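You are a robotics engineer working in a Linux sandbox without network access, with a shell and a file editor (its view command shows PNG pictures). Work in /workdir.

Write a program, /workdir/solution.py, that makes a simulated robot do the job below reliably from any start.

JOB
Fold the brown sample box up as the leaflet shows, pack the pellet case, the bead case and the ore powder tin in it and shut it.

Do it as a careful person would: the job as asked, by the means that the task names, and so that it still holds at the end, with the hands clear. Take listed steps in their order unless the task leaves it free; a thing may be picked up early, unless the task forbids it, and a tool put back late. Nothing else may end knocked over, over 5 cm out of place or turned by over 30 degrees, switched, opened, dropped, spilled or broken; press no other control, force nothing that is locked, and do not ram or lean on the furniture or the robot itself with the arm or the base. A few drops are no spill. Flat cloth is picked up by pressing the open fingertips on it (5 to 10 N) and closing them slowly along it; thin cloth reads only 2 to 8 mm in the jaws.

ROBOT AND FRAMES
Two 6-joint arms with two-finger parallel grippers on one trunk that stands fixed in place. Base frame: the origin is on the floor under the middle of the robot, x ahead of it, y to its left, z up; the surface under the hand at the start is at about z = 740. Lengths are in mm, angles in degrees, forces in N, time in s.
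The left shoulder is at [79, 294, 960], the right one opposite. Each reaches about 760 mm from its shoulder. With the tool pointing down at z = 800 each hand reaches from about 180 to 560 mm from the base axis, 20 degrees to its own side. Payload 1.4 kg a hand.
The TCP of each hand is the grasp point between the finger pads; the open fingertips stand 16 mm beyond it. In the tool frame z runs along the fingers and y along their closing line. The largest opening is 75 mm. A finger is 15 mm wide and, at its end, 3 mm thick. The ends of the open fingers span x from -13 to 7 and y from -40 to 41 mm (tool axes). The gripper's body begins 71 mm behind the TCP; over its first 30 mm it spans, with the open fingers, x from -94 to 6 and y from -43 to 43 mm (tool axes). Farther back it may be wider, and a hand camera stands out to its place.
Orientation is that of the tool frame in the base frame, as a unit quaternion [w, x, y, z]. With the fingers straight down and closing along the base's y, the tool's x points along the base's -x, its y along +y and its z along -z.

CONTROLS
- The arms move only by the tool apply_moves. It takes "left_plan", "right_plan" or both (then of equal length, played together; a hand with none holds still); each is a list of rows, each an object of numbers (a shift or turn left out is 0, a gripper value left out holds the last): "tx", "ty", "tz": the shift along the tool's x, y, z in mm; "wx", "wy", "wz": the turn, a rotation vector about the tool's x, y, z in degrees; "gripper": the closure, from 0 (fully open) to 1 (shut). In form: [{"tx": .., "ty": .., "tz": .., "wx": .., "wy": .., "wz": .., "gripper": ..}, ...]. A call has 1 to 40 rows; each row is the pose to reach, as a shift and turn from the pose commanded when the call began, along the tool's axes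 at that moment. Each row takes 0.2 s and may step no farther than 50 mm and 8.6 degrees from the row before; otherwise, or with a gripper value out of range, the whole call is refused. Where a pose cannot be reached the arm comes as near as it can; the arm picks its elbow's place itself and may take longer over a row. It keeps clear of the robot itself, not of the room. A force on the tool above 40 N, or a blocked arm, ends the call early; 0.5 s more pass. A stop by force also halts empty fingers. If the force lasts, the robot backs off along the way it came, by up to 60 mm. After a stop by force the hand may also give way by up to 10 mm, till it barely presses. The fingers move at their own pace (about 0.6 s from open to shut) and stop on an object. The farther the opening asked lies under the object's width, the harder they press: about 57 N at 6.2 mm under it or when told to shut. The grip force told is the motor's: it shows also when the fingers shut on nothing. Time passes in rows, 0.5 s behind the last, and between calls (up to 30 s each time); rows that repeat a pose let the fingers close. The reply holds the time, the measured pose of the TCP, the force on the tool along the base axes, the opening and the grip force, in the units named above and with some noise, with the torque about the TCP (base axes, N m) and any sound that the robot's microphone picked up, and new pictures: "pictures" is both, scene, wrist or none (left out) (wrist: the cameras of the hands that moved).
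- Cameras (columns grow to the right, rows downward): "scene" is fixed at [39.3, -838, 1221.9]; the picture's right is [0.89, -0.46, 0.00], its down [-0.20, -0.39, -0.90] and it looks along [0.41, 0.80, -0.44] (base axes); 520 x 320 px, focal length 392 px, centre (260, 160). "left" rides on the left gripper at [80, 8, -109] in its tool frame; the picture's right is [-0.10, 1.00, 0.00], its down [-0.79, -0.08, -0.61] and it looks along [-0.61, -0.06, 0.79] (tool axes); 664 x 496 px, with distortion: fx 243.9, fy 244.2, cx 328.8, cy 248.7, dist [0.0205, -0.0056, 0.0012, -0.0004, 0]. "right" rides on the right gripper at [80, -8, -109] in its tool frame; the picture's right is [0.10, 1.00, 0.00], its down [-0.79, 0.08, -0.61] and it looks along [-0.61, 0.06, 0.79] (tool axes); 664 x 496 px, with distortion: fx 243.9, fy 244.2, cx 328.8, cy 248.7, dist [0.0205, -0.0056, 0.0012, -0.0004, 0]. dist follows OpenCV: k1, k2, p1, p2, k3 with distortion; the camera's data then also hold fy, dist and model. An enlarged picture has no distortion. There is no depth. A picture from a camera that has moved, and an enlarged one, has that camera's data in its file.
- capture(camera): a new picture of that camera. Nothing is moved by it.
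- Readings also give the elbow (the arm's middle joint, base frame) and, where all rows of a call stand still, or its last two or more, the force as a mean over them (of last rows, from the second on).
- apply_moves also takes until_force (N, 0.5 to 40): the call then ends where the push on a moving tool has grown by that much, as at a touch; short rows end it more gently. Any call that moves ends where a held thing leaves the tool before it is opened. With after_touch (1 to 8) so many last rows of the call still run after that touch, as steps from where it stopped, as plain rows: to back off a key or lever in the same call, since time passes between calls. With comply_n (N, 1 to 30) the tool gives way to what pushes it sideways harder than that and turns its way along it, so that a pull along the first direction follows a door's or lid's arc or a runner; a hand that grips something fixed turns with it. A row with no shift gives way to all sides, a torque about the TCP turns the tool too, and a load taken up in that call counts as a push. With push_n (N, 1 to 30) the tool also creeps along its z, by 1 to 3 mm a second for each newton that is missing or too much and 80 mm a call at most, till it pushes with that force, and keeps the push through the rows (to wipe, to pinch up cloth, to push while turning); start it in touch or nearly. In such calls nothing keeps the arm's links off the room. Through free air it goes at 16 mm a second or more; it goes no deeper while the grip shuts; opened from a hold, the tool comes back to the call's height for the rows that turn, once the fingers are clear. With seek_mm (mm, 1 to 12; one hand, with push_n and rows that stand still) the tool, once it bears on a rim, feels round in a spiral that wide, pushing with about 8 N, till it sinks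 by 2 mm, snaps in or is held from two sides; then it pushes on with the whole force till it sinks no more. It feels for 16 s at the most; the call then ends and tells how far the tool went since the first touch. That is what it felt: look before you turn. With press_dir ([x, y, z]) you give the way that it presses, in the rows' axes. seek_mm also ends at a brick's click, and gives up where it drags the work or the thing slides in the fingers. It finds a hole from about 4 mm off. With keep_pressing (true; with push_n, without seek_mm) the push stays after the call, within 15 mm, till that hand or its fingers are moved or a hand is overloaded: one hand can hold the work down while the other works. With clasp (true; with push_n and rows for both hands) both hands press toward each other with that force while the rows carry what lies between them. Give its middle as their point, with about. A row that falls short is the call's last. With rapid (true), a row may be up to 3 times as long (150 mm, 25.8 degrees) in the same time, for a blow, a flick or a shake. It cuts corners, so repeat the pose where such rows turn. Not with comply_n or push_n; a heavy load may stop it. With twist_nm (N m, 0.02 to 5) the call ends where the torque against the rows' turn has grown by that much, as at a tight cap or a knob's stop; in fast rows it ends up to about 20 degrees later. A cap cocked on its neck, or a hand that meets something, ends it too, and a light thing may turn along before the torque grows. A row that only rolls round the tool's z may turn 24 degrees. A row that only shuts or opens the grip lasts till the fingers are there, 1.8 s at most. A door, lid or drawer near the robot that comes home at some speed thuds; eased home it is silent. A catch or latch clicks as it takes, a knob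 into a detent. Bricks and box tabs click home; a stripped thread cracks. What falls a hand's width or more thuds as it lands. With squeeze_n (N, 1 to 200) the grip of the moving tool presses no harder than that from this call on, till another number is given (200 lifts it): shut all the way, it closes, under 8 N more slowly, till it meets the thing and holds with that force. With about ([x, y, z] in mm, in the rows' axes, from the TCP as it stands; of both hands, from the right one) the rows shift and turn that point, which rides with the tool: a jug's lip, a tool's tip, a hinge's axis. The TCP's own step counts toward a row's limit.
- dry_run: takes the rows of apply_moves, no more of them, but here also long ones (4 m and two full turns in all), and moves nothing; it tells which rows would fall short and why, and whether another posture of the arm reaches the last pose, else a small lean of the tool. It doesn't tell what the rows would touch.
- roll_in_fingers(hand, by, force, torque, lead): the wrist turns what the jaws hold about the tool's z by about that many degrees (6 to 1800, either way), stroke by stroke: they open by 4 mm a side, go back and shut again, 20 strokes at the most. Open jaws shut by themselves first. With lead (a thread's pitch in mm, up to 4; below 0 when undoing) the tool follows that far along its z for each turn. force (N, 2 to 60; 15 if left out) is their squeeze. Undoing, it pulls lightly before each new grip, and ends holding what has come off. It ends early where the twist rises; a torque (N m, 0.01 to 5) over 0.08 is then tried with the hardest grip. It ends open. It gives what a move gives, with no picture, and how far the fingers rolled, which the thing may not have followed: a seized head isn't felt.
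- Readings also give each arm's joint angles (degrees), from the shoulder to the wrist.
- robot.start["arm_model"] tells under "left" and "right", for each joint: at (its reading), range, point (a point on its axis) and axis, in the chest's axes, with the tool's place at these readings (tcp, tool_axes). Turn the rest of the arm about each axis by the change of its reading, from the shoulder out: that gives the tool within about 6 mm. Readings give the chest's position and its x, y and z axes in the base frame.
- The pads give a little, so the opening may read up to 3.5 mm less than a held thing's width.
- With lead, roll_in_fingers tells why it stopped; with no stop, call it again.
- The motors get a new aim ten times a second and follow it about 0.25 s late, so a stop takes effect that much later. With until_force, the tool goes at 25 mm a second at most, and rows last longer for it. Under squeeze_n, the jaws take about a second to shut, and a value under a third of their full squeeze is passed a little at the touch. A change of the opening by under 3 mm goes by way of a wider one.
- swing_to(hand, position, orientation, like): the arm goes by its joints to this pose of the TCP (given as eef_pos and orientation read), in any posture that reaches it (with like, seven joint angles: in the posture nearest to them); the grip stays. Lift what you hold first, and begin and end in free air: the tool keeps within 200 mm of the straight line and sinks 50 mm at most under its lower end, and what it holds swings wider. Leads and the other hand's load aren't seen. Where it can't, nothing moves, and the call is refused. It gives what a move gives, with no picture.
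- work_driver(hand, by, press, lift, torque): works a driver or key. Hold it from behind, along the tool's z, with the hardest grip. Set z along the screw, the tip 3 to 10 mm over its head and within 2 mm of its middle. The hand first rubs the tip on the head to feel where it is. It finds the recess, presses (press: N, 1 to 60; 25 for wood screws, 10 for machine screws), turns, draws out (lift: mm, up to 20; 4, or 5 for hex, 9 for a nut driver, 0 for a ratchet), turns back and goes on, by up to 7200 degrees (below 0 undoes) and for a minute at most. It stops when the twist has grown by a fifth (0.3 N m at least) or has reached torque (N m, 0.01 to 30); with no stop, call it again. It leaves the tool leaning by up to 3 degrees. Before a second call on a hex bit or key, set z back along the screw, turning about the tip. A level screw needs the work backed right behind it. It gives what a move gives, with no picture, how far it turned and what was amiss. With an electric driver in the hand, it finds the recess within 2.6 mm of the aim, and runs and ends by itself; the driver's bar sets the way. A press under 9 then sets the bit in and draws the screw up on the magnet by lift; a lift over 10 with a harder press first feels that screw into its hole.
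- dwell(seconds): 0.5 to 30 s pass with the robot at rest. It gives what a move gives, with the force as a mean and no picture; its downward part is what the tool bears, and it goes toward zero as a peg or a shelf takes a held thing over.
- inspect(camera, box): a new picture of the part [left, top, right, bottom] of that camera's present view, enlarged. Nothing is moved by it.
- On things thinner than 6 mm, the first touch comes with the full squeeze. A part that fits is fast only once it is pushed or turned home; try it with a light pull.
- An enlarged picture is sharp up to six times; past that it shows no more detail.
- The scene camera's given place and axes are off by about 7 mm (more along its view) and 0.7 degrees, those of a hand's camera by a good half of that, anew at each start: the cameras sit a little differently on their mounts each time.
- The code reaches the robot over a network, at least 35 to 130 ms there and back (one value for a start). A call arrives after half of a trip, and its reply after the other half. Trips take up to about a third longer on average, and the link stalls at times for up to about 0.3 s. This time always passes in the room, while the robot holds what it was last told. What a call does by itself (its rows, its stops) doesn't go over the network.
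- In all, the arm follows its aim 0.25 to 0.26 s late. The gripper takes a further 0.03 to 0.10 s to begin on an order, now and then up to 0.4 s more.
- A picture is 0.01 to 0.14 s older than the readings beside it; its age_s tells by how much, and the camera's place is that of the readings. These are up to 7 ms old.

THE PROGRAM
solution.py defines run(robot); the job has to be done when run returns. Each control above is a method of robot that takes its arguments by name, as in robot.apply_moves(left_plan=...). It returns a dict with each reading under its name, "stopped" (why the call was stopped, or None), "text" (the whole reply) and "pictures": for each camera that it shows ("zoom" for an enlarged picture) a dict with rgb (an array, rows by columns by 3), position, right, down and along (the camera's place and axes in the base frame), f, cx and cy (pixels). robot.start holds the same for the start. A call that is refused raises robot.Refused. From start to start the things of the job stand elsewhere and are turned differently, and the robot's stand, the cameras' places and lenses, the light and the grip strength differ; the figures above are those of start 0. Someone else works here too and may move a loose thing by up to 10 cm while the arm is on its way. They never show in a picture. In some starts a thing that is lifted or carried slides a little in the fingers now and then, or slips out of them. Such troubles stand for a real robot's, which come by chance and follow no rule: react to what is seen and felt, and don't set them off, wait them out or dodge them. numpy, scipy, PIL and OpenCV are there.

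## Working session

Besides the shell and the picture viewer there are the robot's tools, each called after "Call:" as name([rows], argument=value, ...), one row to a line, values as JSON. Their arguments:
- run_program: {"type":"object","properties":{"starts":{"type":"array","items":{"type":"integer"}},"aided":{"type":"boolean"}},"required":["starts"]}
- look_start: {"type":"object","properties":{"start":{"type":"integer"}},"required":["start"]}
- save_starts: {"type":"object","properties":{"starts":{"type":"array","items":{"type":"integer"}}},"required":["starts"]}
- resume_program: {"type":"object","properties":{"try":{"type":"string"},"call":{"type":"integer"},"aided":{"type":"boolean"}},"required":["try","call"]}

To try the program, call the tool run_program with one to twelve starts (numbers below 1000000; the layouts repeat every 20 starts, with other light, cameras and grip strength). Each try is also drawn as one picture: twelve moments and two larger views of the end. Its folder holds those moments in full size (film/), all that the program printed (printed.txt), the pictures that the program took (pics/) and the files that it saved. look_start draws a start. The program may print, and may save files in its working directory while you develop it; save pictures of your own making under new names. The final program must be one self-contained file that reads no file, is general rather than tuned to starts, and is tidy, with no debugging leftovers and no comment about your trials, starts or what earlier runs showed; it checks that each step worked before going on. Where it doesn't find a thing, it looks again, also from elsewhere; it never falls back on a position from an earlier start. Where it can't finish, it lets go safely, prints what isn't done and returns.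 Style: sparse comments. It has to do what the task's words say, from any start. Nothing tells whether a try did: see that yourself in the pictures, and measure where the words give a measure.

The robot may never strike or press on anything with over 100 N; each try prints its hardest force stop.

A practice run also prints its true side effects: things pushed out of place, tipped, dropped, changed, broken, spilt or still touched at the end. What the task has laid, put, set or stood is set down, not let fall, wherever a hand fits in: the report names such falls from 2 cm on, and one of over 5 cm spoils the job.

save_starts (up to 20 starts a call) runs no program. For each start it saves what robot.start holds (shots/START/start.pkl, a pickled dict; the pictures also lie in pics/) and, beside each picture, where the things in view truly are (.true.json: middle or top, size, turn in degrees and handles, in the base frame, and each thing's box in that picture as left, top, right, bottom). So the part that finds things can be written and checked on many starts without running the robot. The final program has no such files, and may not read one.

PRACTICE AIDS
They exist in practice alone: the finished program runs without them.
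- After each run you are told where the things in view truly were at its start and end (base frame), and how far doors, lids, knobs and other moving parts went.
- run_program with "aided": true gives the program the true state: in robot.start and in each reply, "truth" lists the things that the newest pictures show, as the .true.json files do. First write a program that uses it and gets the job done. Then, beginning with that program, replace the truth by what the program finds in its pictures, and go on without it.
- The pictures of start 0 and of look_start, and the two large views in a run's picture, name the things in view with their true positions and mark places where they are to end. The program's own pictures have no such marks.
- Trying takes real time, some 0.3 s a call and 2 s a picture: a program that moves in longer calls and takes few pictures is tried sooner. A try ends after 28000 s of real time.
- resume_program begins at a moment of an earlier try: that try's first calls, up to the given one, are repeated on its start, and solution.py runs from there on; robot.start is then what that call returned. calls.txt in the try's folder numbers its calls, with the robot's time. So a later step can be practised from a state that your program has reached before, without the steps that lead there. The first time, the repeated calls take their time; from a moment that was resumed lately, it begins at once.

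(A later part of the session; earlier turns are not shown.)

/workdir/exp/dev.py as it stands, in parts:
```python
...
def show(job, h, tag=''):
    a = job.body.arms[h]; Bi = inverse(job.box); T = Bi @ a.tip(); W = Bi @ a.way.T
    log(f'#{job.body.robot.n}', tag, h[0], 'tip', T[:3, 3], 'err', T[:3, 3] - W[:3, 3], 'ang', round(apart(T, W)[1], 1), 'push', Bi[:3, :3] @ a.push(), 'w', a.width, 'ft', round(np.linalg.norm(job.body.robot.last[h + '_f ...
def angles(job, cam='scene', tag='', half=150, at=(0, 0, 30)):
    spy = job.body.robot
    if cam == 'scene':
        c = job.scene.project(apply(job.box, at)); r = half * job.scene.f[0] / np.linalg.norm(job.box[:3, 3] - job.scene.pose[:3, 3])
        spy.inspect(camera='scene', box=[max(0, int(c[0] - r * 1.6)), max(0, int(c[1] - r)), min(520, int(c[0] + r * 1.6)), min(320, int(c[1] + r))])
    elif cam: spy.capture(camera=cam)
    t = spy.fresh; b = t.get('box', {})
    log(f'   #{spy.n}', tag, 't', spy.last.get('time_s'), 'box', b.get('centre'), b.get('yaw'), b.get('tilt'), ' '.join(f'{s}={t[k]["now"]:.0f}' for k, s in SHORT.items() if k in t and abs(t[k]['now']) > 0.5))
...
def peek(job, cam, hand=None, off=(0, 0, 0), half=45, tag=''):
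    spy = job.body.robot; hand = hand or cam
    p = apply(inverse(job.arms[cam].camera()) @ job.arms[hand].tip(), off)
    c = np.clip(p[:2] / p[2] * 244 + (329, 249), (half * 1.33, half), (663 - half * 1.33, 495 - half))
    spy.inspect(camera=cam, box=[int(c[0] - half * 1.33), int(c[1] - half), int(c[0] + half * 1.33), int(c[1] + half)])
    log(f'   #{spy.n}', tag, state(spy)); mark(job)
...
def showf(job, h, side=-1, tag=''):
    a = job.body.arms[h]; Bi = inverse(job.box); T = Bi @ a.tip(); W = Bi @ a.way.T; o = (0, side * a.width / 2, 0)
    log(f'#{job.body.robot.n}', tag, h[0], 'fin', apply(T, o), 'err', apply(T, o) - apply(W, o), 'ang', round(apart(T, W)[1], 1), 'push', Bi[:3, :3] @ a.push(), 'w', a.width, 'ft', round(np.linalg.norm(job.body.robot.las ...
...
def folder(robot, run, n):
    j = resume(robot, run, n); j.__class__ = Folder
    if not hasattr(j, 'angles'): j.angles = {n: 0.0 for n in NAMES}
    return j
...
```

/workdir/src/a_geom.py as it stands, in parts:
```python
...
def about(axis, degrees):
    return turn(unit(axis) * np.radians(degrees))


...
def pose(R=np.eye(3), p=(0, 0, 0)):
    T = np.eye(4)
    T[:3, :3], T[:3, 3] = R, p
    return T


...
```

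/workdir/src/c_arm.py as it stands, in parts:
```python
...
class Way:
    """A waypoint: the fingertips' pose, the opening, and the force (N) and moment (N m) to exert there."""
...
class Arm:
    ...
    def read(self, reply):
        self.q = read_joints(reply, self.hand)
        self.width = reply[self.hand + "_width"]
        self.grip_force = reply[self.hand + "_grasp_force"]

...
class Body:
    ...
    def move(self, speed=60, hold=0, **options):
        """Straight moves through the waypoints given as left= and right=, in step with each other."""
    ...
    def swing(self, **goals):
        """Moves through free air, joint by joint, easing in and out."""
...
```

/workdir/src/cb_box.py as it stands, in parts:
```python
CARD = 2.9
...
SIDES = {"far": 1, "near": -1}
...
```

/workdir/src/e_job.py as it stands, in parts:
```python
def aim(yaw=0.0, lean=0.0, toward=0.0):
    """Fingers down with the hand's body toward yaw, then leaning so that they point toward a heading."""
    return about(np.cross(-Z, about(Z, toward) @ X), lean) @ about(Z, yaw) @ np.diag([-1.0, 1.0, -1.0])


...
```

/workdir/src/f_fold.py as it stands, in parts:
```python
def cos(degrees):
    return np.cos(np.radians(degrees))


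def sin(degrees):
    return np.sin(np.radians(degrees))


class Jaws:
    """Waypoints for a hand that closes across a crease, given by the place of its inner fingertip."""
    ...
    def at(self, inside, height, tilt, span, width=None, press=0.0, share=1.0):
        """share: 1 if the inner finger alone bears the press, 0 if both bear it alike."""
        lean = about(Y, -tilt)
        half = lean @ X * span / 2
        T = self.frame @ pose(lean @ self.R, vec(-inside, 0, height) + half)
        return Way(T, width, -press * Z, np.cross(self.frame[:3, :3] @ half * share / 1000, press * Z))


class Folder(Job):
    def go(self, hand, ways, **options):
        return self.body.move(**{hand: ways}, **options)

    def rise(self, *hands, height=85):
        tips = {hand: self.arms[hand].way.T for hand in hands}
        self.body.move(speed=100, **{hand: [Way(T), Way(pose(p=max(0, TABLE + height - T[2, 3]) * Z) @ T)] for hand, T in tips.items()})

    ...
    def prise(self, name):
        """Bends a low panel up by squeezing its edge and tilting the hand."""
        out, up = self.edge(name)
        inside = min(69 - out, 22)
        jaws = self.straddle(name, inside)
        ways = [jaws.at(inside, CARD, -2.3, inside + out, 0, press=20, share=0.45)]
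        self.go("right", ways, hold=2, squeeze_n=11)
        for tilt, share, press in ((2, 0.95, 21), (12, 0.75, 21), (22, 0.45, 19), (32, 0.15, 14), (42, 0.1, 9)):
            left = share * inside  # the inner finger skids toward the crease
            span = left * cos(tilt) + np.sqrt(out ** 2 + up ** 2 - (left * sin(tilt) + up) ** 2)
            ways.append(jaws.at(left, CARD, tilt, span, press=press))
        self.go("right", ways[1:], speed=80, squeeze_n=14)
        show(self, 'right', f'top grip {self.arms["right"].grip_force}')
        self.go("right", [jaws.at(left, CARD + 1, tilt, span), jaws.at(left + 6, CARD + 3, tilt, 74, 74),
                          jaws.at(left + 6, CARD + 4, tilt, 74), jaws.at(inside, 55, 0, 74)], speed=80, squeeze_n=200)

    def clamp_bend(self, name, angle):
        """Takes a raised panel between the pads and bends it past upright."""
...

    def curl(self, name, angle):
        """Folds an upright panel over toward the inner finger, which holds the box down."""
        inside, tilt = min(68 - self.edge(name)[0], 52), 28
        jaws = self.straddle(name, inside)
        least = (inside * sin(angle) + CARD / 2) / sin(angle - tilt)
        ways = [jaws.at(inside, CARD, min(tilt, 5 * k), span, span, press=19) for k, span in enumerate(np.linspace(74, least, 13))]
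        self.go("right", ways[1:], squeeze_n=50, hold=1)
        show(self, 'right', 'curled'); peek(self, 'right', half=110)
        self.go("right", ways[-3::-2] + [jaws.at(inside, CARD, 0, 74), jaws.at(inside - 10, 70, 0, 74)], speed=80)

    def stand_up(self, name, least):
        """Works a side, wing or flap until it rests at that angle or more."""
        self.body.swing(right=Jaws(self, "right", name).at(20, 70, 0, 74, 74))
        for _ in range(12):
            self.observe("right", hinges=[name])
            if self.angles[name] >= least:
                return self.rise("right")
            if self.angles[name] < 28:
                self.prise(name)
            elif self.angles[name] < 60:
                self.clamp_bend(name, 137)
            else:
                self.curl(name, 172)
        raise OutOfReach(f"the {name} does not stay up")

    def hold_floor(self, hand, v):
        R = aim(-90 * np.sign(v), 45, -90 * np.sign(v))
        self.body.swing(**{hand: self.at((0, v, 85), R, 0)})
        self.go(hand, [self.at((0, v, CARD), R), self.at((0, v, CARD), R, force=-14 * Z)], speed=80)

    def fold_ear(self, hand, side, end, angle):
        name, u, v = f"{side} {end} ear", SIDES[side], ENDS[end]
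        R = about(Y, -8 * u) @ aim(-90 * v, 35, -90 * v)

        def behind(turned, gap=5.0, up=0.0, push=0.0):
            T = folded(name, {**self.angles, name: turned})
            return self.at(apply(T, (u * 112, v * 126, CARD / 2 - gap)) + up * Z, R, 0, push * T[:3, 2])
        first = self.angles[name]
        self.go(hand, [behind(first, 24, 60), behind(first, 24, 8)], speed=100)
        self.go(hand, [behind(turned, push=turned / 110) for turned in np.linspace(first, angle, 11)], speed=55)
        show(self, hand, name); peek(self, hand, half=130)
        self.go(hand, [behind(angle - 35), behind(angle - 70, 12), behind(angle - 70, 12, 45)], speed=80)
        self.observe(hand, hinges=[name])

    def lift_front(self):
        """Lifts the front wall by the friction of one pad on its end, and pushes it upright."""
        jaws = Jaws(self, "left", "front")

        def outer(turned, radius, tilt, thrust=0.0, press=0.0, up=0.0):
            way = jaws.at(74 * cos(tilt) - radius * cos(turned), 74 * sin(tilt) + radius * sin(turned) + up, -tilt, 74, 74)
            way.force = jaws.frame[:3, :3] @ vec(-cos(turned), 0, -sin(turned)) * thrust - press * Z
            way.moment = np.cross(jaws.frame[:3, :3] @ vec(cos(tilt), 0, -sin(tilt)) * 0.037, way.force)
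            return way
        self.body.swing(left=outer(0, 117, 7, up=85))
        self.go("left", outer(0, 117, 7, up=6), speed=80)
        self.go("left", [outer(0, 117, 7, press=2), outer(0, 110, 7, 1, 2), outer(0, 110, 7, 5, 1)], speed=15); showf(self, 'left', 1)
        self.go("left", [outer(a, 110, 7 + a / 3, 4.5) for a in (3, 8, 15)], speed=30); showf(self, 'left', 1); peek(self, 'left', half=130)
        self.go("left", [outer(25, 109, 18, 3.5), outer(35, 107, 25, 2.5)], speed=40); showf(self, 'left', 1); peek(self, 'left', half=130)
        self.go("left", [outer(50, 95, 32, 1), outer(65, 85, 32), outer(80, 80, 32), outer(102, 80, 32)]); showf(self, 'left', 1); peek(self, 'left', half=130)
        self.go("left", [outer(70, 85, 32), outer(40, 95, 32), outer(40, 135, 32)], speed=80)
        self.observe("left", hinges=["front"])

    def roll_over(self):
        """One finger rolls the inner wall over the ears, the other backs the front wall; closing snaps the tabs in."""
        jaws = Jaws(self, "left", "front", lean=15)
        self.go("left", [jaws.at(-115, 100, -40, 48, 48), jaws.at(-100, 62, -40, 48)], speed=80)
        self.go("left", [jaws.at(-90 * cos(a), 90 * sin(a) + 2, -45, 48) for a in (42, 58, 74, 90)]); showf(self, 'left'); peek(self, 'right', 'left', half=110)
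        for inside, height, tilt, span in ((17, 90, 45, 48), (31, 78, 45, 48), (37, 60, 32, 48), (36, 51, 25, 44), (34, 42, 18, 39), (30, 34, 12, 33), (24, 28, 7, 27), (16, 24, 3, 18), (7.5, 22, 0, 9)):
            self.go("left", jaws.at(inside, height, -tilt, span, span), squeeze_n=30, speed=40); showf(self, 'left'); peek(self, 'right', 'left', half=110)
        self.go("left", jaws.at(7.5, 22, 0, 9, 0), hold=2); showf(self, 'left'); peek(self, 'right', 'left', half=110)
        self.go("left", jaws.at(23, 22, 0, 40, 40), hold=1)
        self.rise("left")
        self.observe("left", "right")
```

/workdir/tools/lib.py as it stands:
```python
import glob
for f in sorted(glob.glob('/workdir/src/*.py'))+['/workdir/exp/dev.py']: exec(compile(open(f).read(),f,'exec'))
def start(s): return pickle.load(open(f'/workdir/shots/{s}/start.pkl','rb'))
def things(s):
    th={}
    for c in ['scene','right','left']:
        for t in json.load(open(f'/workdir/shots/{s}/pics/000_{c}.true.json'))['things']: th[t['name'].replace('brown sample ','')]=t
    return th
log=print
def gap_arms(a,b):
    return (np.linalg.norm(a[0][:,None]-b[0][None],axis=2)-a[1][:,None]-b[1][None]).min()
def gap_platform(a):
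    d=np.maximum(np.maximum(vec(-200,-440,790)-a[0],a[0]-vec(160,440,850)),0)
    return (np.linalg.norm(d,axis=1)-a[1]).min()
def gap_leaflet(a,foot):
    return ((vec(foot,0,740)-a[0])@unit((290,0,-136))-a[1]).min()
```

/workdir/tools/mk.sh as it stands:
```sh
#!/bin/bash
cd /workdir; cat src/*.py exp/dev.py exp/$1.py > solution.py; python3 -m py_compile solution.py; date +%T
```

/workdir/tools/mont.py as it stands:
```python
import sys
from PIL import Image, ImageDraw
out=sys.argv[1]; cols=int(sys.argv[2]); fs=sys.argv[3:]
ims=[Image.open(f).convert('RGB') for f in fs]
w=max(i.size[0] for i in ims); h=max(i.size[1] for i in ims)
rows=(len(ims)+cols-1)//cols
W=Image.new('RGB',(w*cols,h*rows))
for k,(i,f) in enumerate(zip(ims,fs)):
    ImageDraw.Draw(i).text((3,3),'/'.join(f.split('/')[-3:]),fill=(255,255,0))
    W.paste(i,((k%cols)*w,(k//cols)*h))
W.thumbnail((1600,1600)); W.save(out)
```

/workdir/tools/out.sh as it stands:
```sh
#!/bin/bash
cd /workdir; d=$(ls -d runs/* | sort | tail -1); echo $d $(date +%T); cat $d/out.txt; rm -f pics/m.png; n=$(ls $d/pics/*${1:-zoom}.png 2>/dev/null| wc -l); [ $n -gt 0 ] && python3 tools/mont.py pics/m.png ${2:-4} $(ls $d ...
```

Call:
resume_program(try="024_start0", call=51, aided=true)

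```text
start 0: the program ran to its end; ended at 312 s after 113 calls; force stops 0; side effects: sample box is still touched; picture: runs/025_start0/film.png
truly, at the start (base frame, mm): brown sample box middle [387.0, -86.0, 741.0], turned -175.0 degrees; pellet case middle [370.0, 231.0, 749.0], turned 29.0 degrees; brown sample box inside top [387.0, -88.0, 743.0], turned -175.0 degrees; bead case middle [542.0, 243.0, 749.0], turned -145.0 degrees; ore powder tin middle [607.0, 152.0, 749.0], turned -128.0 degrees; brown sample box inner wall middle [371.0, 88.0, 741.0], turned to -0.0 degrees (shut 90.0, open 0.0); brown sample box right side middle [277.0, -96.0, 741.0], turned to -0.0 degrees (shut 90.0, open 0.0); brown sample box right front ear middle [266.0, 18.0, 741.0], turned to -0.0 degrees (shut 90.0, open 0.0); brown sample box wall top middle [374.0, 59.0, 741.0], turned to -0.0 degrees (shut 90.0, open 0.0); brown sample box front wall middle [376.0, 29.0, 741.0], turned to -0.0 degrees (shut 90.0, open 0.0); brown sample box right back ear middle [288.0, -211.0, 741.0], turned to 0.0 degrees (shut 90.0, open 0.0); brown sample box left front ear middle [486.0, 39.0, 741.0], turned to -0.0 degrees (shut 90.0, open 0.0); brown sample box back wall middle [398.0, -201.0, 741.0], turned to -0.0 degrees (shut 90.0, open 0.0); brown sample box left side middle [497.0, -76.0, 741.0], turned to -0.0 degrees (shut 90.0, open 0.0); brown sample box right lid wing middle [308.0, -324.0, 741.0], turned to 0.0 degrees (shut 90.0, open 0.0); brown sample box left back ear middle [508.0, -190.0, 741.0], turned to 0.0 degrees (shut 90.0, open 0.0)
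truly, at the end (base frame, mm): brown sample box middle [378.0, -137.0, 741.0], turned -177.0 degrees; pellet case middle [370.0, 231.0, 749.0], turned 29.0 degrees; brown sample box inside top [378.0, -138.0, 743.0], turned -177.0 degrees; bead case middle [542.0, 243.0, 749.0], turned -145.0 degrees; ore powder tin middle [607.0, 152.0, 749.0], turned -128.0 degrees; brown sample box back wall middle [383.0, -252.0, 742.0], turned to 0.2 degrees (shut 90.0, open 0.0); brown sample box right back ear middle [313.0, -227.0, 778.0], turned to 85.9 degrees (shut 90.0, open 0.0); brown sample box left back ear middle [456.0, -222.0, 779.0], turned to 84.5 degrees (shut 90.0, open 0.0); brown sample box left front ear middle [448.0, -41.0, 779.0], turned to 76.1 degrees (shut 90.0, open 0.0); brown sample box front wall middle [373.0, -21.0, 741.0], turned to -0.0 degrees (shut 90.0, open 0.0); brown sample box right side middle [283.0, -141.0, 765.0], turned to 63.5 degrees (shut 90.0, open 0.0); brown sample box wall top middle [372.0, 9.0, 742.0], turned to 0.5 degrees (shut 90.0, open 0.0); brown sample box right front ear middle [282.0, -26.0, 767.0], turned to 9.0 degrees (shut 90.0, open 0.0); brown sample box left side middle [476.0, -132.0, 764.0], turned to 57.9 degrees (shut 90.0, open 0.0); brown sample box inner wall middle [371.0, 38.0, 742.0], turned to 0.6 degrees (shut 90.0, open 0.0); brown sample box lid middle [388.0, -363.0, 742.0], turned to -0.2 degrees (shut 90.0, open 0.0)
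truly, parts that move: brown sample box inner wall turns from 90 (shut) to 0 (open) degrees: -0 at the start, -0.1 to 0.6 on the way, 0.6 at the end; brown sample box right side turns from 90 (shut) to 0 (open) degrees: -0 at the start, -0 to 89.6 on the way, 63.5 at the end; brown sample box right front ear turns from 90 (shut) to 0 (open) degrees: -0 at the start, -3.8 to 9.1 on the way, 9 at the end; brown sample box wall top turns from 90 (shut) to 0 (open) degrees: -0 at the start, -0 to 0.5 on the way, 0.5 at the end; brown sample box front wall turns from 90 (shut) to 0 (open) degrees: -0 at the start, -0 to 0.3 on the way, -0 at the end; brown sample box right back ear turns from 90 (shut) to 0 (open) degrees: 0 at the start, -1.1 to 168.9 on the way, 85.9 at the end; brown sample box left front ear turns from 90 (shut) to 0 (open) degrees: -0 at the start, -1.8 to 150.6 on the way, 76.1 at the end; brown sample box back wall turns from 90 (shut) to 0 (open) degrees: -0 at the start, -0 to 0.3 on the way, 0.2 at the end
```

```bash
cd /workdir && tools/out.sh zoom 5 20
```

```text
runs/025_start0 01:57:57
   #53 OBS t 123.1 box [389.0, -134.0, 742.0] -179.0 0 Rs=0.8
#57 top grip 0.0 r tip [91.1  1.  18.4] err [-11.4   1.   -2.3] ang 2.4 push [ 2.9 -0.6 -8. ] w 39.8 ft 8
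   #59 OBS t 135.4 box [390.0, -134.0, 741.0] -179.0 0 Rs=0.8 Ls=10.3
#63 top grip 0.0 r tip [88.5  1.8 11. ] err [-13.5   1.8  -9.4] ang 2.9 push [ 2.  -1.  -7.5] w 20.4 ft 8
   #65 OBS t 148.3 box [385.0, -134.0, 741.0] -178.0 0 Rs=0.8 Ls=20.2
#69 top grip 15.6 r tip [94.2 -0.4 20.7] err [-6.7 -0.4  1.1] ang 1.0 push [ 2.3 -0.3 -8.6] w 46.8 ft 13
   #71 OBS t 159.6 box [414.0, -130.0, 741.0] -177.0 0 Rs=1.2 Ls=66.1
   #76 OBS t 172.5 box [403.0, -134.0, 741.0] -177.0 0 Rs=1.1 Ls=65.9
   #78 OBS t 178.4 box [403.0, -134.0, 741.0] -177.0 0 Rs=1.1 Ls=65.9 Rw=0.6
#82 top grip 0.1 r tip [-92.6   0.4  17.6] err [ 9.9  0.4 -3.1] ang 2.7 push [-2.5  0.3 -9.1] w 40.1 ft 9
   #84 OBS t 190.6 box [401.0, -132.0, 741.0] -177.0 0 Rs=10.7 Ls=65.7 Rw=0.6
#88 top grip 0.1 r tip [-95.7   1.9  16.7] err [ 6.4  1.9 -3.7] ang 2.0 push [-1.6  0.1 -8.4] w 38.4 ft 12
   #90 OBS t 202.2 box [399.0, -131.0, 741.0] -177.0 0 Rs=17 Ls=65.3 Rw=0.6
#94 top grip 12.8 r tip [-96.8  -0.1  20. ] err [ 4.6 -0.1  0.1] ang 1.5 push [-1.6  0.4 -8.8] w 46.6 ft 10
   #96 OBS t 213.5 box [377.0, -131.0, 741.0] -178.0 0 Rs=64.7 Ls=64.4 Rbe=-1.1 Rw=0.6
#102 far back ear r tip [ 88.7 -50.1  31. ] err [ 4.4 -3.1 -1.1] ang 1.0 push [ 1.2  1.1 -2. ] w 0.0 ft 4
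   #103  t 234.3 box [377.0, -132.0, 741.0] -178.0 0 Rs=64.6 Ls=53.1 Lbe=166.2
   #105 OBS t 236.4 box [377.0, -132.0, 741.0] -178.0 0 Rs=64.6 Ls=52.9 Lbe=84.8
#107 near back ear r tip [-91.8 -48.6  30.5] err [-7.6 -1.7 -1.6] ang 1.0 push [-1.   0.7 -0.1] w 0.0 ft 2
   #108  t 244.7 box [377.0, -132.0, 741.0] -178.0 0 Rs=51.4 Ls=52.9 Rbe=168.9 Lbe=84.7 Rw=0.6
   #110 OBS t 246.7 box [377.0, -132.0, 741.0] -178.0 0 Rs=52 Ls=52.9 Rbe=86.2 Lbe=84.7 Rw=0.6
#116 far front ear l tip [86.8 61.1 38.1] err [ 7.6  5.9 -1.8] ang 1.3 push [-0.  -1.4 -1.6] w 0.0 ft 6
   #117  t 260.7 box [377.0, -131.0, 741.0] -178.0 0 Rs=52 Ls=57.8 Lfe=150.6 Rbe=86.1 Lbe=84.7
   #119 OBS t 262.8 box [377.0, -131.0, 741.0] -178.0 0 Rs=52 Ls=57.9 Lfe=76.3 Rbe=86.1 Lbe=84.7
#121 near front ear l tip [-93.9  84.4  40.4] err [-14.   29.2   0.3] ang 6.8 push [  0.3  -8.5 -11.7] w 0.0 ft 17
   #122  t 269.1 box [378.0, -137.0, 741.0] -177.0 0 Rs=89.6 Ls=57.9 Rfe=9.1 Lfe=76.1 Rbe=86 Lbe=84.5
   #124 OBS t 271.2 box [378.0, -136.0, 741.0] -177.0 0 Rs=64.8 Ls=57.9 Rfe=8.9 Lfe=76.1 Rbe=86 Lbe=84.5
#127  l fin [ -2.5 197.7   0.8] err [-2.5 -2.1  0.9] ang 1.0 push [ 0.1 -4.7 -2.5] w 74.9 ft 7
#128  l fin [  2.1 178.   26.7] err [  2.1 -17.7  -1.8] ang 4.2 push [ 0.1 -0.9  1.6] w 74.4 ft 3
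   #129  t 282.6 box [378.0, -137.0, 741.0] -177.0 0 Rs=63.5 Ls=57.9 Rfe=9.1 Lfe=76.1 Rbe=86 Lbe=84.5 top=0.5 iw=0.6
#130  l fin [ -0.5 168.   58.6] err [-0.5 -9.1 -2.7] ang 1.5 push [0.4 0.5 2.2] w 74.4 ft 2
   #131  t 284.5 box [378.0, -137.0, 741.0] -177.0 0 Rs=63.5 Ls=57.9 Rfe=9.1 Lfe=76.1 Rbe=86 Lbe=84.5 top=0.5 iw=0.6
#132  l fin [ 0.7 74.9 77.8] err [ 0.7  2.  -0.3] ang 0.3 push [-0.4 -0.8 -2. ] w 74.4 ft 5
   #133  t 287.4 box [378.0, -137.0, 741.0] -177.0 0 Rs=63.5 Ls=57.9 Rfe=9.1 Lfe=76.1 Rbe=86 Lbe=84.5 top=0.5 iw=0.6
   #135 OBS t 289.8 box [378.0, -137.0, 741.0] -177.0 0 Rs=63.5 Ls=57.9 Rfe=9.1 Lfe=76.1 Rbe=85.9 Lbe=84.5 top=0.5 iw=0.6
   #136  t 289.8 box [378.0, -137.0, 741.0] -177.0 0 Rs=64 Ls=58 Rfe=9 Lfe=76 Rbe=86 Lbe=84 iw=1
#138  l fin [ 0.4 90.3 91.5] err [ 0.4  1.2 -0.7] ang 0.2 push [ 0.4 -1.8 -2.1] w 48.5 ft 3
   #139  t 295.2 box [378.0, -137.0, 741.0] -177.0 0 Rs=63.5 Ls=57.9 Rfe=9.1 Lfe=76.1 Rbe=85.9 Lbe=84.5 top=0.5 iw=0.6
#140  l fin [ 1.7 74.7 88.9] err [ 1.7  2.6 -1.3] ang 0.3 push [ 0.7 -3.3 -3.5] w 48.5 ft 3
   #141  t 296.4 box [378.0, -137.0, 741.0] -177.0 0 Rs=63.5 Ls=57.9 Rfe=9.1 Lfe=76.1 Rbe=85.9 Lbe=84.5 top=0.5 iw=0.6
#142  l fin [-0.2 61.  75.5] err [-0.2  2.9 -2.7] ang 0.5 push [ 0.6 -2.4 -2.1] w 48.5 ft 3
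   #143  t 297.7 box [378.0, -137.0, 741.0] -177.0 0 Rs=63.5 Ls=57.9 Rfe=9.1 Lfe=76.1 Rbe=85.9 Lbe=84.5 top=0.5 iw=0.6
#144  l fin [ 1.6 53.9 58.1] err [ 1.6  1.8 -2. ] ang 0.3 push [ 0.3 -1.4 -2.9] w 48.5 ft 4
   #145  t 299.1 box [378.0, -137.0, 741.0] -177.0 0 Rs=63.5 Ls=57.9 Rfe=9.1 Lfe=76.1 Rbe=85.9 Lbe=84.5 top=0.5 iw=0.6
#146  l fin [ 1.4 54.2 49.8] err [ 1.4  1.1 -1.3] ang 0.4 push [-0.1 -0.2 -1.3] w 44.4 ft 5
   #147  t 300.2 box [378.0, -137.0, 741.0] -177.0 0 Rs=63.5 Ls=57.9 Rfe=9 Lfe=76.1 Rbe=85.9 Lbe=84.5 top=0.5 iw=0.6
#148  l fin [ 0.7 56.4 41.3] err [ 0.7  1.4 -0.8] ang 0.2 push [ 0.1 -0.1 -1.5] w 39.6 ft 4
   #149  t 301.3 box [378.0, -137.0, 741.0] -177.0 0 Rs=63.5 Ls=57.9 Rfe=9 Lfe=76.1 Rbe=85.9 Lbe=84.5 top=0.5 iw=0.6
#150  l fin [ 1.3 60.9 33.4] err [ 1.3  1.9 -0.7] ang 0.3 push [-0.2  0.1 -0.7] w 33.6 ft 1
   #151  t 302.8 box [378.0, -137.0, 741.0] -177.0 0 Rs=63.5 Ls=57.9 Rfe=9 Lfe=76.1 Rbe=85.9 Lbe=84.5 top=0.5 iw=0.6
#152  l fin [ 0.7 66.7 27.4] err [ 0.7  1.7 -0.7] ang 0.1 push [-0.1  0.4 -0.2] w 27.6 ft 2
   #153  t 304.4 box [378.0, -137.0, 741.0] -177.0 0 Rs=63.5 Ls=57.9 Rfe=9 Lfe=76.1 Rbe=85.9 Lbe=84.5 top=0.5 iw=0.6
#154  l fin [ 1.1 74.7 23.9] err [ 1.1  1.3 -0.1] ang 0.3 push [-0.   0.1 -0.6] w 17.8 ft 6
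   #155  t 305.8 box [378.0, -137.0, 741.0] -177.0 0 Rs=63.5 Ls=57.9 Rfe=9 Lfe=76.1 Rbe=85.9 Lbe=84.5 top=0.5 iw=0.6
#156  l fin [ 0.8 84.3 21.5] err [ 0.8  2.7 -0.5] ang 0.3 push [-0.4  0.3  0.5] w 9.4 ft 4
   #157  t 307.1 box [378.0, -137.0, 741.0] -177.0 0 Rs=63.5 Ls=57.9 Rfe=9 Lfe=76.1 Rbe=85.9 Lbe=84.5 top=0.5 iw=0.6
#158  l fin [ 0.8 89.  21.5] err [ 0.8  2.7 -0.5] ang 0.3 push [-0.4  0.3  0.6] w 0.0 ft 4
   #159  t 308.6 box [378.0, -137.0, 741.0] -177.0 0 Rs=63.5 Ls=57.9 Rfe=9 Lfe=76.1 Rbe=85.9 Lbe=84.5 top=0.5 iw=0.6
   #163 OBS t 311.8 box [378.0, -137.0, 741.0] -177.0 0 Rs=63.5 Ls=57.9 Rfe=9 Lfe=76.1 Rbe=85.9 Lbe=84.5 top=0.5 iw=0.6
   #164  t 311.8 box [378.0, -137.0, 741.0] -177.0 0 Rs=64 Ls=58 Rfe=9 Lfe=76 Rbe=86 Lbe=84 iw=1
```

```bash
cd /workdir && python3 tools/mont.py pics/m.png 3 $(ls runs/025*/pics/*zoom.png | sed -n '4,5p;8p') $(ls runs/025*/pics/*_left.png | tail -3|head -2) $(ls runs/025*/pics/*_right.png | sed -n 4p)
```

```text
(no output)
```

View /workdir/pics/m.png

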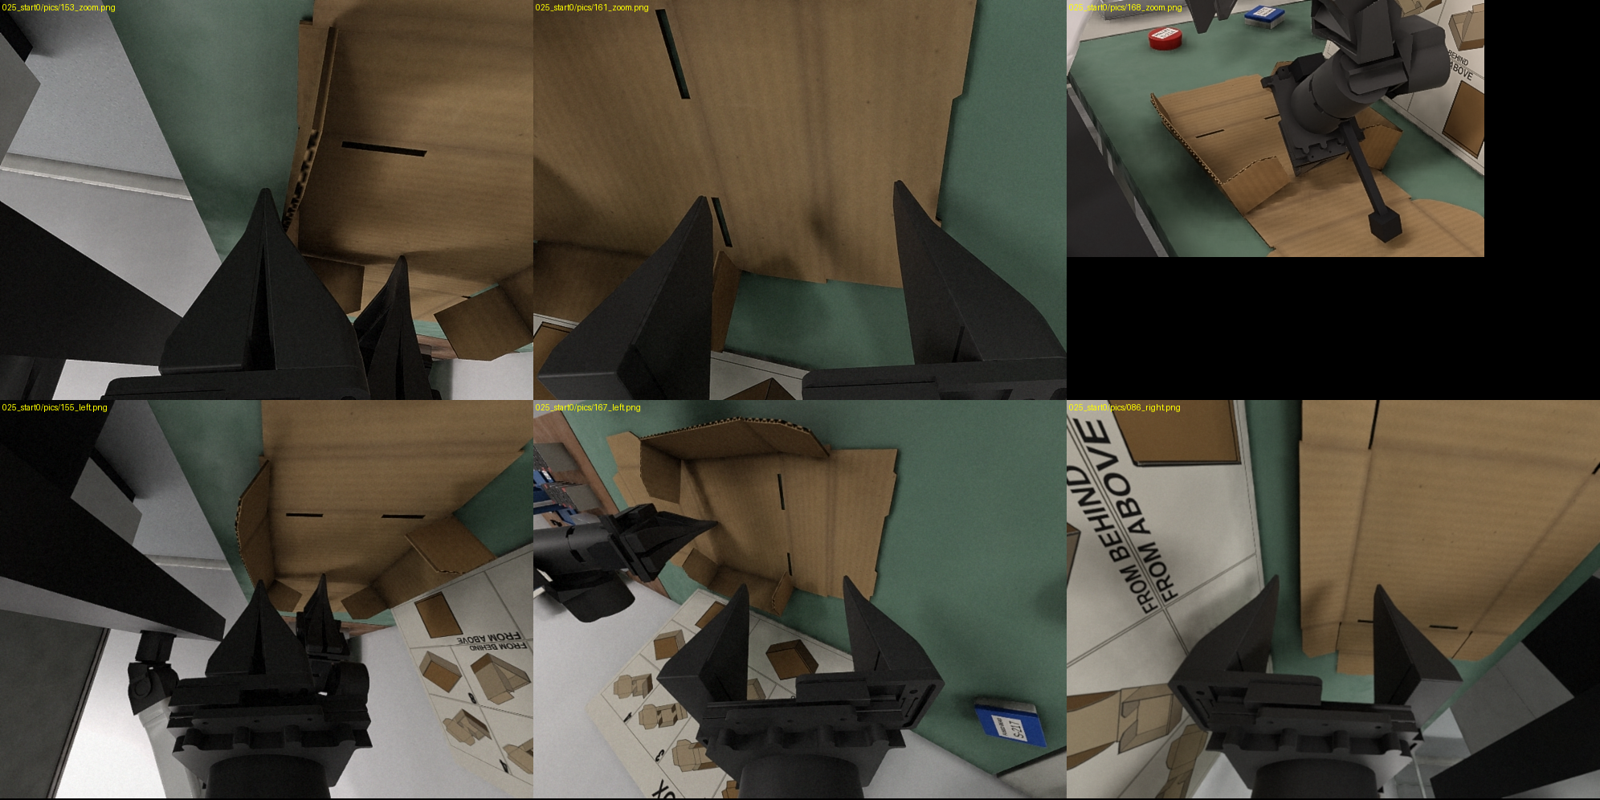

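```bash
cd /workdir && python3 - <<'E'
s=open('src/f_fold.py').read()
old=s[s.index('''        self.go("right", [jaws.at(left, CARD + 1, tilt, span)'''):s.index("    def curl")]
new='''        if self.arms["right"].grip_force > 3:
            self.go("right", [jaws.at(2, CARD, 42, span, press=9), jaws.at(2, CARD, 42, 3, press=9)], squeeze_n=200, speed=50)
            bent = jaws.at(2, CARD, 47, 3, press=7)
            bent.moment -= 0.2 * jaws.frame[:3, 1]
            self.go("right", bent)
            show(self, 'right', 'bent'); peek(self, 'right', half=110)
        if self.arms["right"].grip_force > 3 and 1 < self.arms["right"].width < 8:
            self.go("right", [jaws.at(1.5, CARD, -8, 3, press=6, share=0)], speed=70)
            self.go("right", [jaws.at(13, CARD + 1, -8, 40, 40), jaws.at(13, CARD + 4, -8, 50, 50), jaws.at(20, 70, 0, 74, 74)], speed=80)
        else:
            self.go("right", [jaws.at(left + 6, CARD + 2, tilt, 74, 74), jaws.at(left + 6, CARD + 4, tilt, 74), jaws.at(inside, 70, 0, 74)], speed=80, squeeze_n=200)

'''
s=s.replace(old,new)
s=s.replace('''            if self.angles[name] < 28:
                self.prise(name)
            elif self.angles[name] < 60:
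                self.clamp_bend(name, 137)
''','''            if self.angles[name] < 55:
                self.prise(name)
''')
old=s[s.index("    def hold_floor"):s.index("    def fold_ear")]
new='''    def hold_side(self, hand, side, v):
        """Clamps a side between the pads and presses it on the table, the hand leaning back from the box's middle."""
        u, name = SIDES[side], side + " side"
        R = about(Y, 6 * u) @ aim(-90 * np.sign(v), 30, -90 * np.sign(v))
        self.body.swing(**{hand: self.at((u * 100, v, 85), R, 52)})
        self.go(hand, self.at((u * 100, v, 12), R), speed=80)
        self.go(hand, [self.at((u * 93, v, 9), R, 0), self.at((u * 85, v, 6), R)], hold=1, squeeze_n=200)
        self.go(hand, self.at((u * 84.6, v, CARD), R, force=-12 * Z))
        self.angles[name] = 84; show(self, hand, 'hold')

    def release_side(self, hand, side):
        T = self.arms[hand].way.T
        self.go(hand, [Way(T), Way(pose(p=self.box[:3, :3] @ (SIDES[side] * 14, 0, 5)) @ T, 52)], hold=1)
        self.rise(hand)

'''
s=s.replace(old,new)
s=s.replace("R = about(Y, -8 * u) @ aim(-90 * v, 35, -90 * v)","R = aim(-90 * v, 42, -90 * v)")
s=s.replace("(u * 112, v * 126, CARD / 2 - gap)","(u * 112, v * 130, CARD / 2 - gap)").replace("behind(first, 24, 60), behind(first, 24, 8)","behind(first, 18, 55), behind(first, 18)")
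old=s[s.index("    def lift_front"):s.index("        for inside, height, tilt, span in")]
new='''    def roll_over(self):
        """One finger rolls the inner wall over the ears, the other backs the front wall; closing snaps the tabs in."""
        jaws = Jaws(self, "left", "front", along=30, lean=15)
        held = self.arms["right"].way
        self.body.swing(left=jaws.at(-130, 85, -45, 0, 0))
        self.body.move(left=jaws.at(-130, 5, -45, 0), right=Way(pose(p=40 * Z) @ held.T), speed=80)
        self.go("left", jaws.at(-97, 5, -45, 0)); angles(self)
        self.go("left", jaws.at(-92, 36, -45, 0))
        self.go("right", [Way(held.T), held]); angles(self)
        self.go("left", [jaws.at(-90 * cos(a), 90 * sin(a) + 2, -45, span, span) for a, span in ((30, 0), (42, 12), (54, 24), (66, 36), (78, 48), (90, 48))]); showf(self, 'left'); peek(self, 'right', 'left', half=110)
'''
s=s.replace(old,new)
s=s.replace("squeeze_n=30, speed=40); showf(self, 'left'); peek(self, 'right', 'left', half=110)","squeeze_n=30, speed=40)\n            if tilt in (32, 18, 7, 0): showf(self, 'left'); peek(self, 'right', 'left', half=110)")
open('src/f_fold.py','w').write(s)
E
cat > exp/e14.py <<'E'
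def run(robot):
    j = folder(robot, '024', 51)
    j.stand_up('far side', 55)
    j.stand_up('near side', 55)
    j.body.swing(right=j.at((0, -150, 85), aim(90, 42, 90), 0))
    for side in SIDES:
        j.hold_side('left', side, 55); j.fold_ear('right', side, 'back', 168); j.release_side('left', side)
    j.body.swing(left=j.at((0, 150, 85), aim(-90, 42, -90), 0)); j.observe('left')
    for side in SIDES:
        j.hold_side('right', side, -30); j.fold_ear('left', side, 'front', 145)
        if side == 'far': j.release_side('right', side)
    j.roll_over(); angles(j)
E
python3 tools/pre.py e14
```

```text
Traceback (most recent call last):
  File "/workdir/tools/pre.py", line 40, in <module>
    run(None); print('checked; leads over limit:',worst)
    ~~~^^^^^^
  File "e14", line 7, in run
    class Fake:
            ^^^
  File "/workdir/src/f_fold.py", line 116, in hold_side
    self.body.swing(**{hand: self.at((u * 100, v, 85), R, 52)})
    ~~~~~~~~~~~~~~~^^^^^^^^^^^^^^^^^^^^^^^^^^^^^^^^^^^^^^^^^^^^
  File "/workdir/src/c_arm.py", line 208, in swing
    raise OutOfReach(f"the {hand} hand cannot reach {way.T[:3, 3].round()} {q}")
OutOfReach: the left hand cannot reach [492. -80. 825.] [ 36.2  71.1  26.2  68.6  63.8 -49.8]
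```

```bash
cd /workdir && python3 - <<'E'
s=open('src/f_fold.py').read()
s=s.replace("aim(-90 * np.sign(v), 30, -90 * np.sign(v))","aim(-90 * np.sign(v), 45, -90 * np.sign(v))")
s=s.replace("(u * 100, v, 12)","(u * 102, v, 24)").replace("(u * 93, v, 9)","(u * 95, v, 24)").replace("(u * 85, v, 6)","(u * 87, v, 24)").replace("(u * 84.6, v, CARD)","(u * 87, v, 24)").replace("(u * 100, v, 85)","(u * 102, v, 75)").replace("height=85","height=75")
s=s.replace("side, 55); j","side, 60); j")
open('src/f_fold.py','w').write(s)
E
python3 tools/pre.py e14
```

```text
checked; leads over limit: {}
```

```bash
cd /workdir && tools/mk.sh e14
```

```text
01:59:29
```

Call:
resume_program(try="024_start0", call=51, aided=true)

```text
start 0: the program crashed; ended at 156 s after 19 calls; force stops 1, the hardest at 40 N; side effects: sample box left side is still touched; picture: runs/026_start0/film.png
truly, at the start (base frame, mm): brown sample box middle [387.0, -86.0, 741.0], turned -175.0 degrees; pellet case middle [370.0, 231.0, 749.0], turned 29.0 degrees; brown sample box inside top [387.0, -88.0, 743.0], turned -175.0 degrees; bead case middle [542.0, 243.0, 749.0], turned -145.0 degrees; ore powder tin middle [607.0, 152.0, 749.0], turned -128.0 degrees; brown sample box inner wall middle [371.0, 88.0, 741.0], turned to -0.0 degrees (shut 90.0, open 0.0); brown sample box right side middle [277.0, -96.0, 741.0], turned to -0.0 degrees (shut 90.0, open 0.0); brown sample box right front ear middle [266.0, 18.0, 741.0], turned to -0.0 degrees (shut 90.0, open 0.0); brown sample box wall top middle [374.0, 59.0, 741.0], turned to -0.0 degrees (shut 90.0, open 0.0); brown sample box front wall middle [376.0, 29.0, 741.0], turned to -0.0 degrees (shut 90.0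, open 0.0); brown sample box right back ear middle [288.0, -211.0, 741.0], turned to 0.0 degrees (shut 90.0, open 0.0); brown sample box left front ear middle [486.0, 39.0, 741.0], turned to -0.0 degrees (shut 90.0, open 0.0); brown sample box back wall middle [398.0, -201.0, 741.0], turned to -0.0 degrees (shut 90.0, open 0.0); brown sample box left side middle [497.0, -76.0, 741.0], turned to -0.0 degrees (shut 90.0, open 0.0); brown sample box right lid wing middle [308.0, -324.0, 741.0], turned to 0.0 degrees (shut 90.0, open 0.0); brown sample box left back ear middle [508.0, -190.0, 741.0], turned to 0.0 degrees (shut 90.0, open 0.0)
truly, at the end (base frame, mm): brown sample box middle [434.0, -129.0, 742.0], turned -179.0 degrees; pellet case middle [370.0, 231.0, 749.0], turned 29.0 degrees; brown sample box inside top [434.0, -130.0, 743.0], turned -179.0 degrees; bead case middle [542.0, 243.0, 749.0], turned -145.0 degrees; ore powder tin middle [607.0, 152.0, 749.0], turned -128.0 degrees; brown sample box left side middle [499.0, -127.0, 761.0], turned to 133.4 degrees (shut 90.0, open 0.0); brown sample box left back ear middle [502.0, -242.0, 761.0], turned to -0.2 degrees (shut 90.0, open 0.0); brown sample box left front ear middle [497.0, -12.0, 761.0], turned to -0.3 degrees (shut 90.0, open 0.0); brown sample box back wall middle [437.0, -244.0, 742.0], turned to -0.1 degrees (shut 90.0, open 0.0); brown sample box front wall middle [431.0, -13.0, 742.0], turned to 0.2 degrees (shut 90.0, open 0.0); sample box leaflet middle [629.0, -130.0, 885.0], turned -89.0 degrees; brown sample box wall top middle [430.0, 17.0, 742.0], turned to -0.0 degrees (shut 90.0, open 0.0); brown sample box right side middle [323.0, -132.0, 742.0], turned to 0.5 degrees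 (shut 90.0, open 0.0); brown sample box inner wall middle [429.0, 46.0, 742.0], turned to -0.1 degrees (shut 90.0, open 0.0); brown sample box right back ear middle [326.0, -247.0, 742.0], turned to 0.2 degrees (shut 90.0, open 0.0); brown sample box right front ear middle [320.0, -16.0, 742.0], turned to 0.3 degrees (shut 90.0, open 0.0)
truly, parts that move: brown sample box inner wall turns from 90 (shut) to 0 (open) degrees: -0 at the start, -0.1 to -0 on the way, -0.1 at the end; brown sample box right side turns from 90 (shut) to 0 (open) degrees: -0 at the start, -0 to 0.8 on the way, 0.5 at the end; brown sample box right front ear turns from 90 (shut) to 0 (open) degrees: -0 at the start, -0 to 0.3 on the way, 0.3 at the end; brown sample box wall top turns from 90 (shut) to 0 (open) degrees: -0 at the start, -0 to -0 on the way, -0 at the end; brown sample box front wall turns from 90 (shut) to 0 (open) degrees: -0 at the start, -0 to 0.2 on the way, 0.2 at the end; brown sample box right back ear turns from 90 (shut) to 0 (open) degrees: 0 at the start, 0 to 0.3 on the way, 0.2 at the end; brown sample box left front ear turns from 90 (shut) to 0 (open) degrees: -0 at the start, -0.3 to -0 on the way, -0.3 at the end; brown sample box back wall turns from 90 (shut) to 0 (open) degrees: -0 at the start, -0.1 to 0.2 on the way, -0.1 at the end
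Traceback (most recent call last):
  File "solution.py", line 877, in run
    j.stand_up('far side', 55)
    ~~~~~~~~~~^^^^^^^^^^^^^^^^
  File "solution.py", line 723, in stand_up
    self.prise(name)
    ~~~~~~~~~~^^^^^^
  File "solution.py", line 694, in prise
    self.go("right", [jaws.at(2, CARD, 42, span, press=9), jaws.at(2, CARD, 42, 3, press=9)], squeeze_n=200, speed=50)
    ~~~~~~~^^^^^^^^^^^^^^^^^^^^^^^^^^^^^^^^^^^^^^^^^^^^^^^^^^^^^^^^^^^^^^^^^^^^^^^^^^^^^^^^^^^^^^^^^^^^^^^^^^^^^^^^^^^
  File "solution.py", line 646, in go
    return self.body.move(**{hand: ways}, **options)
           ~~~~~~~~~~~~~~^^^^^^^^^^^^^^^^^^^^^^^^^^^
  File "solution.py", line 345, in move
    return self.play({hand: some[1:] + some[-1:] * hold for hand, some in rows.items()}, **options)
           ~~~~~~~~~^^^^^^^^^^^^^^^^^^^^^^^^^^^^^^^^^^^^^^^^^^^^^^^^^^^^^^^^^^^^^^^^^^^^^^^^^^^^^^^
  File "solution.py", line 320, in play
    raise OutOfReach("an arm was held up")
<run_path>.OutOfReach: an arm was held up
```

```bash
cd /workdir && tools/out.sh zoom 4 12
```

```text
runs/026_start0 02:01:11
   #53 OBS t 123.1 box [389.0, -134.0, 742.0] -179.0 0 Rs=0.8
#57 top grip 0.0 r tip [89.2  1.9 15.6] err [-13.3   1.9  -5.1] ang 2.7 push [ 3.2 -1.  -8.5] w 35.0 ft 11
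   #59 OBS t 135.1 box [392.0, -134.0, 741.0] -179.0 0 Rs=0.8 Ls=9.5
#63 top grip 0.1 r tip [94.1  1.7 19. ] err [-8.1  1.7 -1.4] ang 1.4 push [ 1.6 -0.6 -7.8] w 43.9 ft 10
   #65 OBS t 146.8 box [387.0, -134.0, 741.0] -178.0 0 Rs=0.7 Ls=20
#69 top grip 14.6 r tip [93.7  0.5 20.9] err [-7.3  0.5  1.3] ang 1.2 push [ 2.4 -0.5 -8.7] w 47.3 ft 12
   #70 >> stopped in row 1 (right hand): the force on the tool passed its limit at 40 N (the readings are from after the stop); the commanded pose is now the measured one ['stops so far: 1, the hardest at 40 N', 'stopped in row 1 (right hand): the force on the tool passed its limit at 40 N (the readings are from after the stop); the commanded pose is now the measured one']
```

```bash
cd /workdir && python3 - <<'E'
s=open('src/f_fold.py').read()
s=s.replace('''            self.go("right", [jaws.at(2, CARD, 42, span, press=9), jaws.at(2, CARD, 42, 3, press=9)], squeeze_n=200, speed=50)
''','''            spans = np.r_[np.arange(self.arms["right"].width - 4, 3.5, -4), 0]
            closing = [jaws.at(2, CARD, 42, span + 3, span, press=9) for span in spans]
            self.go("right", closing[0])
            self.go("right", closing, squeeze_n=60); show(self, 'right', 'closed')
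''')
open('src/f_fold.py','w').write(s)
E
tools/mk.sh e14
```

```text
02:01:32
```

Call:
resume_program(try="024_start0", call=51, aided=true)

```text
start 0: the program crashed; ended at 201 s after 47 calls; force stops 1, the hardest at 40 N; side effects: sample box is still touched; picture: runs/027_start0/film.png
truly, at the start (base frame, mm): brown sample box middle [387.0, -86.0, 741.0], turned -175.0 degrees; pellet case middle [370.0, 231.0, 749.0], turned 29.0 degrees; brown sample box inside top [387.0, -88.0, 743.0], turned -175.0 degrees; bead case middle [542.0, 243.0, 749.0], turned -145.0 degrees; ore powder tin middle [607.0, 152.0, 749.0], turned -128.0 degrees; brown sample box inner wall middle [371.0, 88.0, 741.0], turned to -0.0 degrees (shut 90.0, open 0.0); brown sample box right side middle [277.0, -96.0, 741.0], turned to -0.0 degrees (shut 90.0, open 0.0); brown sample box right front ear middle [266.0, 18.0, 741.0], turned to -0.0 degrees (shut 90.0, open 0.0); brown sample box wall top middle [374.0, 59.0, 741.0], turned to -0.0 degrees (shut 90.0, open 0.0); brown sample box front wall middle [376.0, 29.0, 741.0], turned to -0.0 degrees (shut 90.0, open 0.0); brown sample box right back ear middle [288.0, -211.0, 741.0], turned to 0.0 degrees (shut 90.0, open 0.0); brown sample box left front ear middle [486.0, 39.0, 741.0], turned to -0.0 degrees (shut 90.0, open 0.0); brown sample box back wall middle [398.0, -201.0, 741.0], turned to -0.0 degrees (shut 90.0, open 0.0); brown sample box left side middle [497.0, -76.0, 741.0], turned to -0.0 degrees (shut 90.0, open 0.0); brown sample box right lid wing middle [308.0, -324.0, 741.0], turned to 0.0 degrees (shut 90.0, open 0.0); brown sample box left back ear middle [508.0, -190.0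, 741.0], turned to 0.0 degrees (shut 90.0, open 0.0)
truly, at the end (base frame, mm): brown sample box middle [377.0, -133.0, 741.0], turned -177.0 degrees; pellet case middle [370.0, 231.0, 749.0], turned 29.0 degrees; brown sample box inside top [377.0, -135.0, 743.0], turned -177.0 degrees; bead case middle [542.0, 243.0, 749.0], turned -145.0 degrees; ore powder tin middle [607.0, 152.0, 749.0], turned -128.0 degrees; brown sample box right side middle [267.0, -139.0, 742.0], turned to 0.6 degrees (shut 90.0, open 0.0); brown sample box right back ear middle [273.0, -254.0, 742.0], turned to 0.3 degrees (shut 90.0, open 0.0); brown sample box right front ear middle [260.0, -24.0, 742.0], turned to 0.3 degrees (shut 90.0, open 0.0); brown sample box back wall middle [383.0, -248.0, 742.0], turned to 0.0 degrees (shut 90.0, open 0.0); brown sample box front wall middle [371.0, -17.0, 742.0], turned to 0.1 degrees (shut 90.0, open 0.0); brown sample box wall top middle [369.0, 13.0, 742.0], turned to -0.1 degrees (shut 90.0, open 0.0); brown sample box left side middle [468.0, -128.0, 767.0], turned to 75.0 degrees (shut 90.0, open 0.0); brown sample box inner wall middle [368.0, 42.0, 742.0], turned to -0.1 degrees (shut 90.0, open 0.0); brown sample box right lid wing middle [290.0, -368.0, 742.0], turned to 0.2 degrees (shut 90.0, open 0.0); brown sample box left back ear middle [475.0, -243.0, 767.0], turned to -1.2 degrees (shut 90.0, open 0.0); brown sample box left front ear middle [462.0, -13.0, 767.0], turned to -1.2 degrees (shut 90.0, open 0.0)
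truly, parts that move: brown sample box inner wall turns from 90 (shut) to 0 (open) degrees: -0 at the start, -0.1 to -0 on the way, -0.1 at the end; brown sample box right side turns from 90 (shut) to 0 (open) degrees: -0 at the start, -0 to 0.8 on the way, 0.6 at the end; brown sample box right front ear turns from 90 (shut) to 0 (open) degrees: -0 at the start, -0 to 0.3 on the way, 0.3 at the end; brown sample box wall top turns from 90 (shut) to 0 (open) degrees: -0 at the start, -0.1 to -0 on the way, -0.1 at the end; brown sample box front wall turns from 90 (shut) to 0 (open) degrees: -0 at the start, -0 to 0.7 on the way, 0.1 at the end; brown sample box right back ear turns from 90 (shut) to 0 (open) degrees: 0 at the start, 0 to 0.3 on the way, 0.3 at the end; brown sample box left front ear turns from 90 (shut) to 0 (open) degrees: -0 at the start, -1.8 to -0 on the way, -1.2 at the end; brown sample box back wall turns from 90 (shut) to 0 (open) degrees: -0 at the start, -0 to 0.1 on the way, 0 at the end
Traceback (most recent call last):
  File "solution.py", line 881, in run
    j.stand_up('near side', 55)
    ~~~~~~~~~~^^^^^^^^^^^^^^^^^
  File "solution.py", line 726, in stand_up
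    self.prise(name)
    ~~~~~~~~~~^^^^^^
  File "solution.py", line 686, in prise
    self.go("right", ways, hold=2, squeeze_n=11)
    ~~~~~~~^^^^^^^^^^^^^^^^^^^^^^^^^^^^^^^^^^^^^
  File "solution.py", line 646, in go
    return self.body.move(**{hand: ways}, **options)
           ~~~~~~~~~~~~~~^^^^^^^^^^^^^^^^^^^^^^^^^^^
  File "solution.py", line 345, in move
    return self.play({hand: some[1:] + some[-1:] * hold for hand, some in rows.items()}, **options)
           ~~~~~~~~~^^^^^^^^^^^^^^^^^^^^^^^^^^^^^^^^^^^^^^^^^^^^^^^^^^^^^^^^^^^^^^^^^^^^^^^^^^^^^^^
  File "solution.py", line 320, in play
    raise OutOfReach("an arm was held up")
<run_path>.OutOfReach: an arm was held up
```

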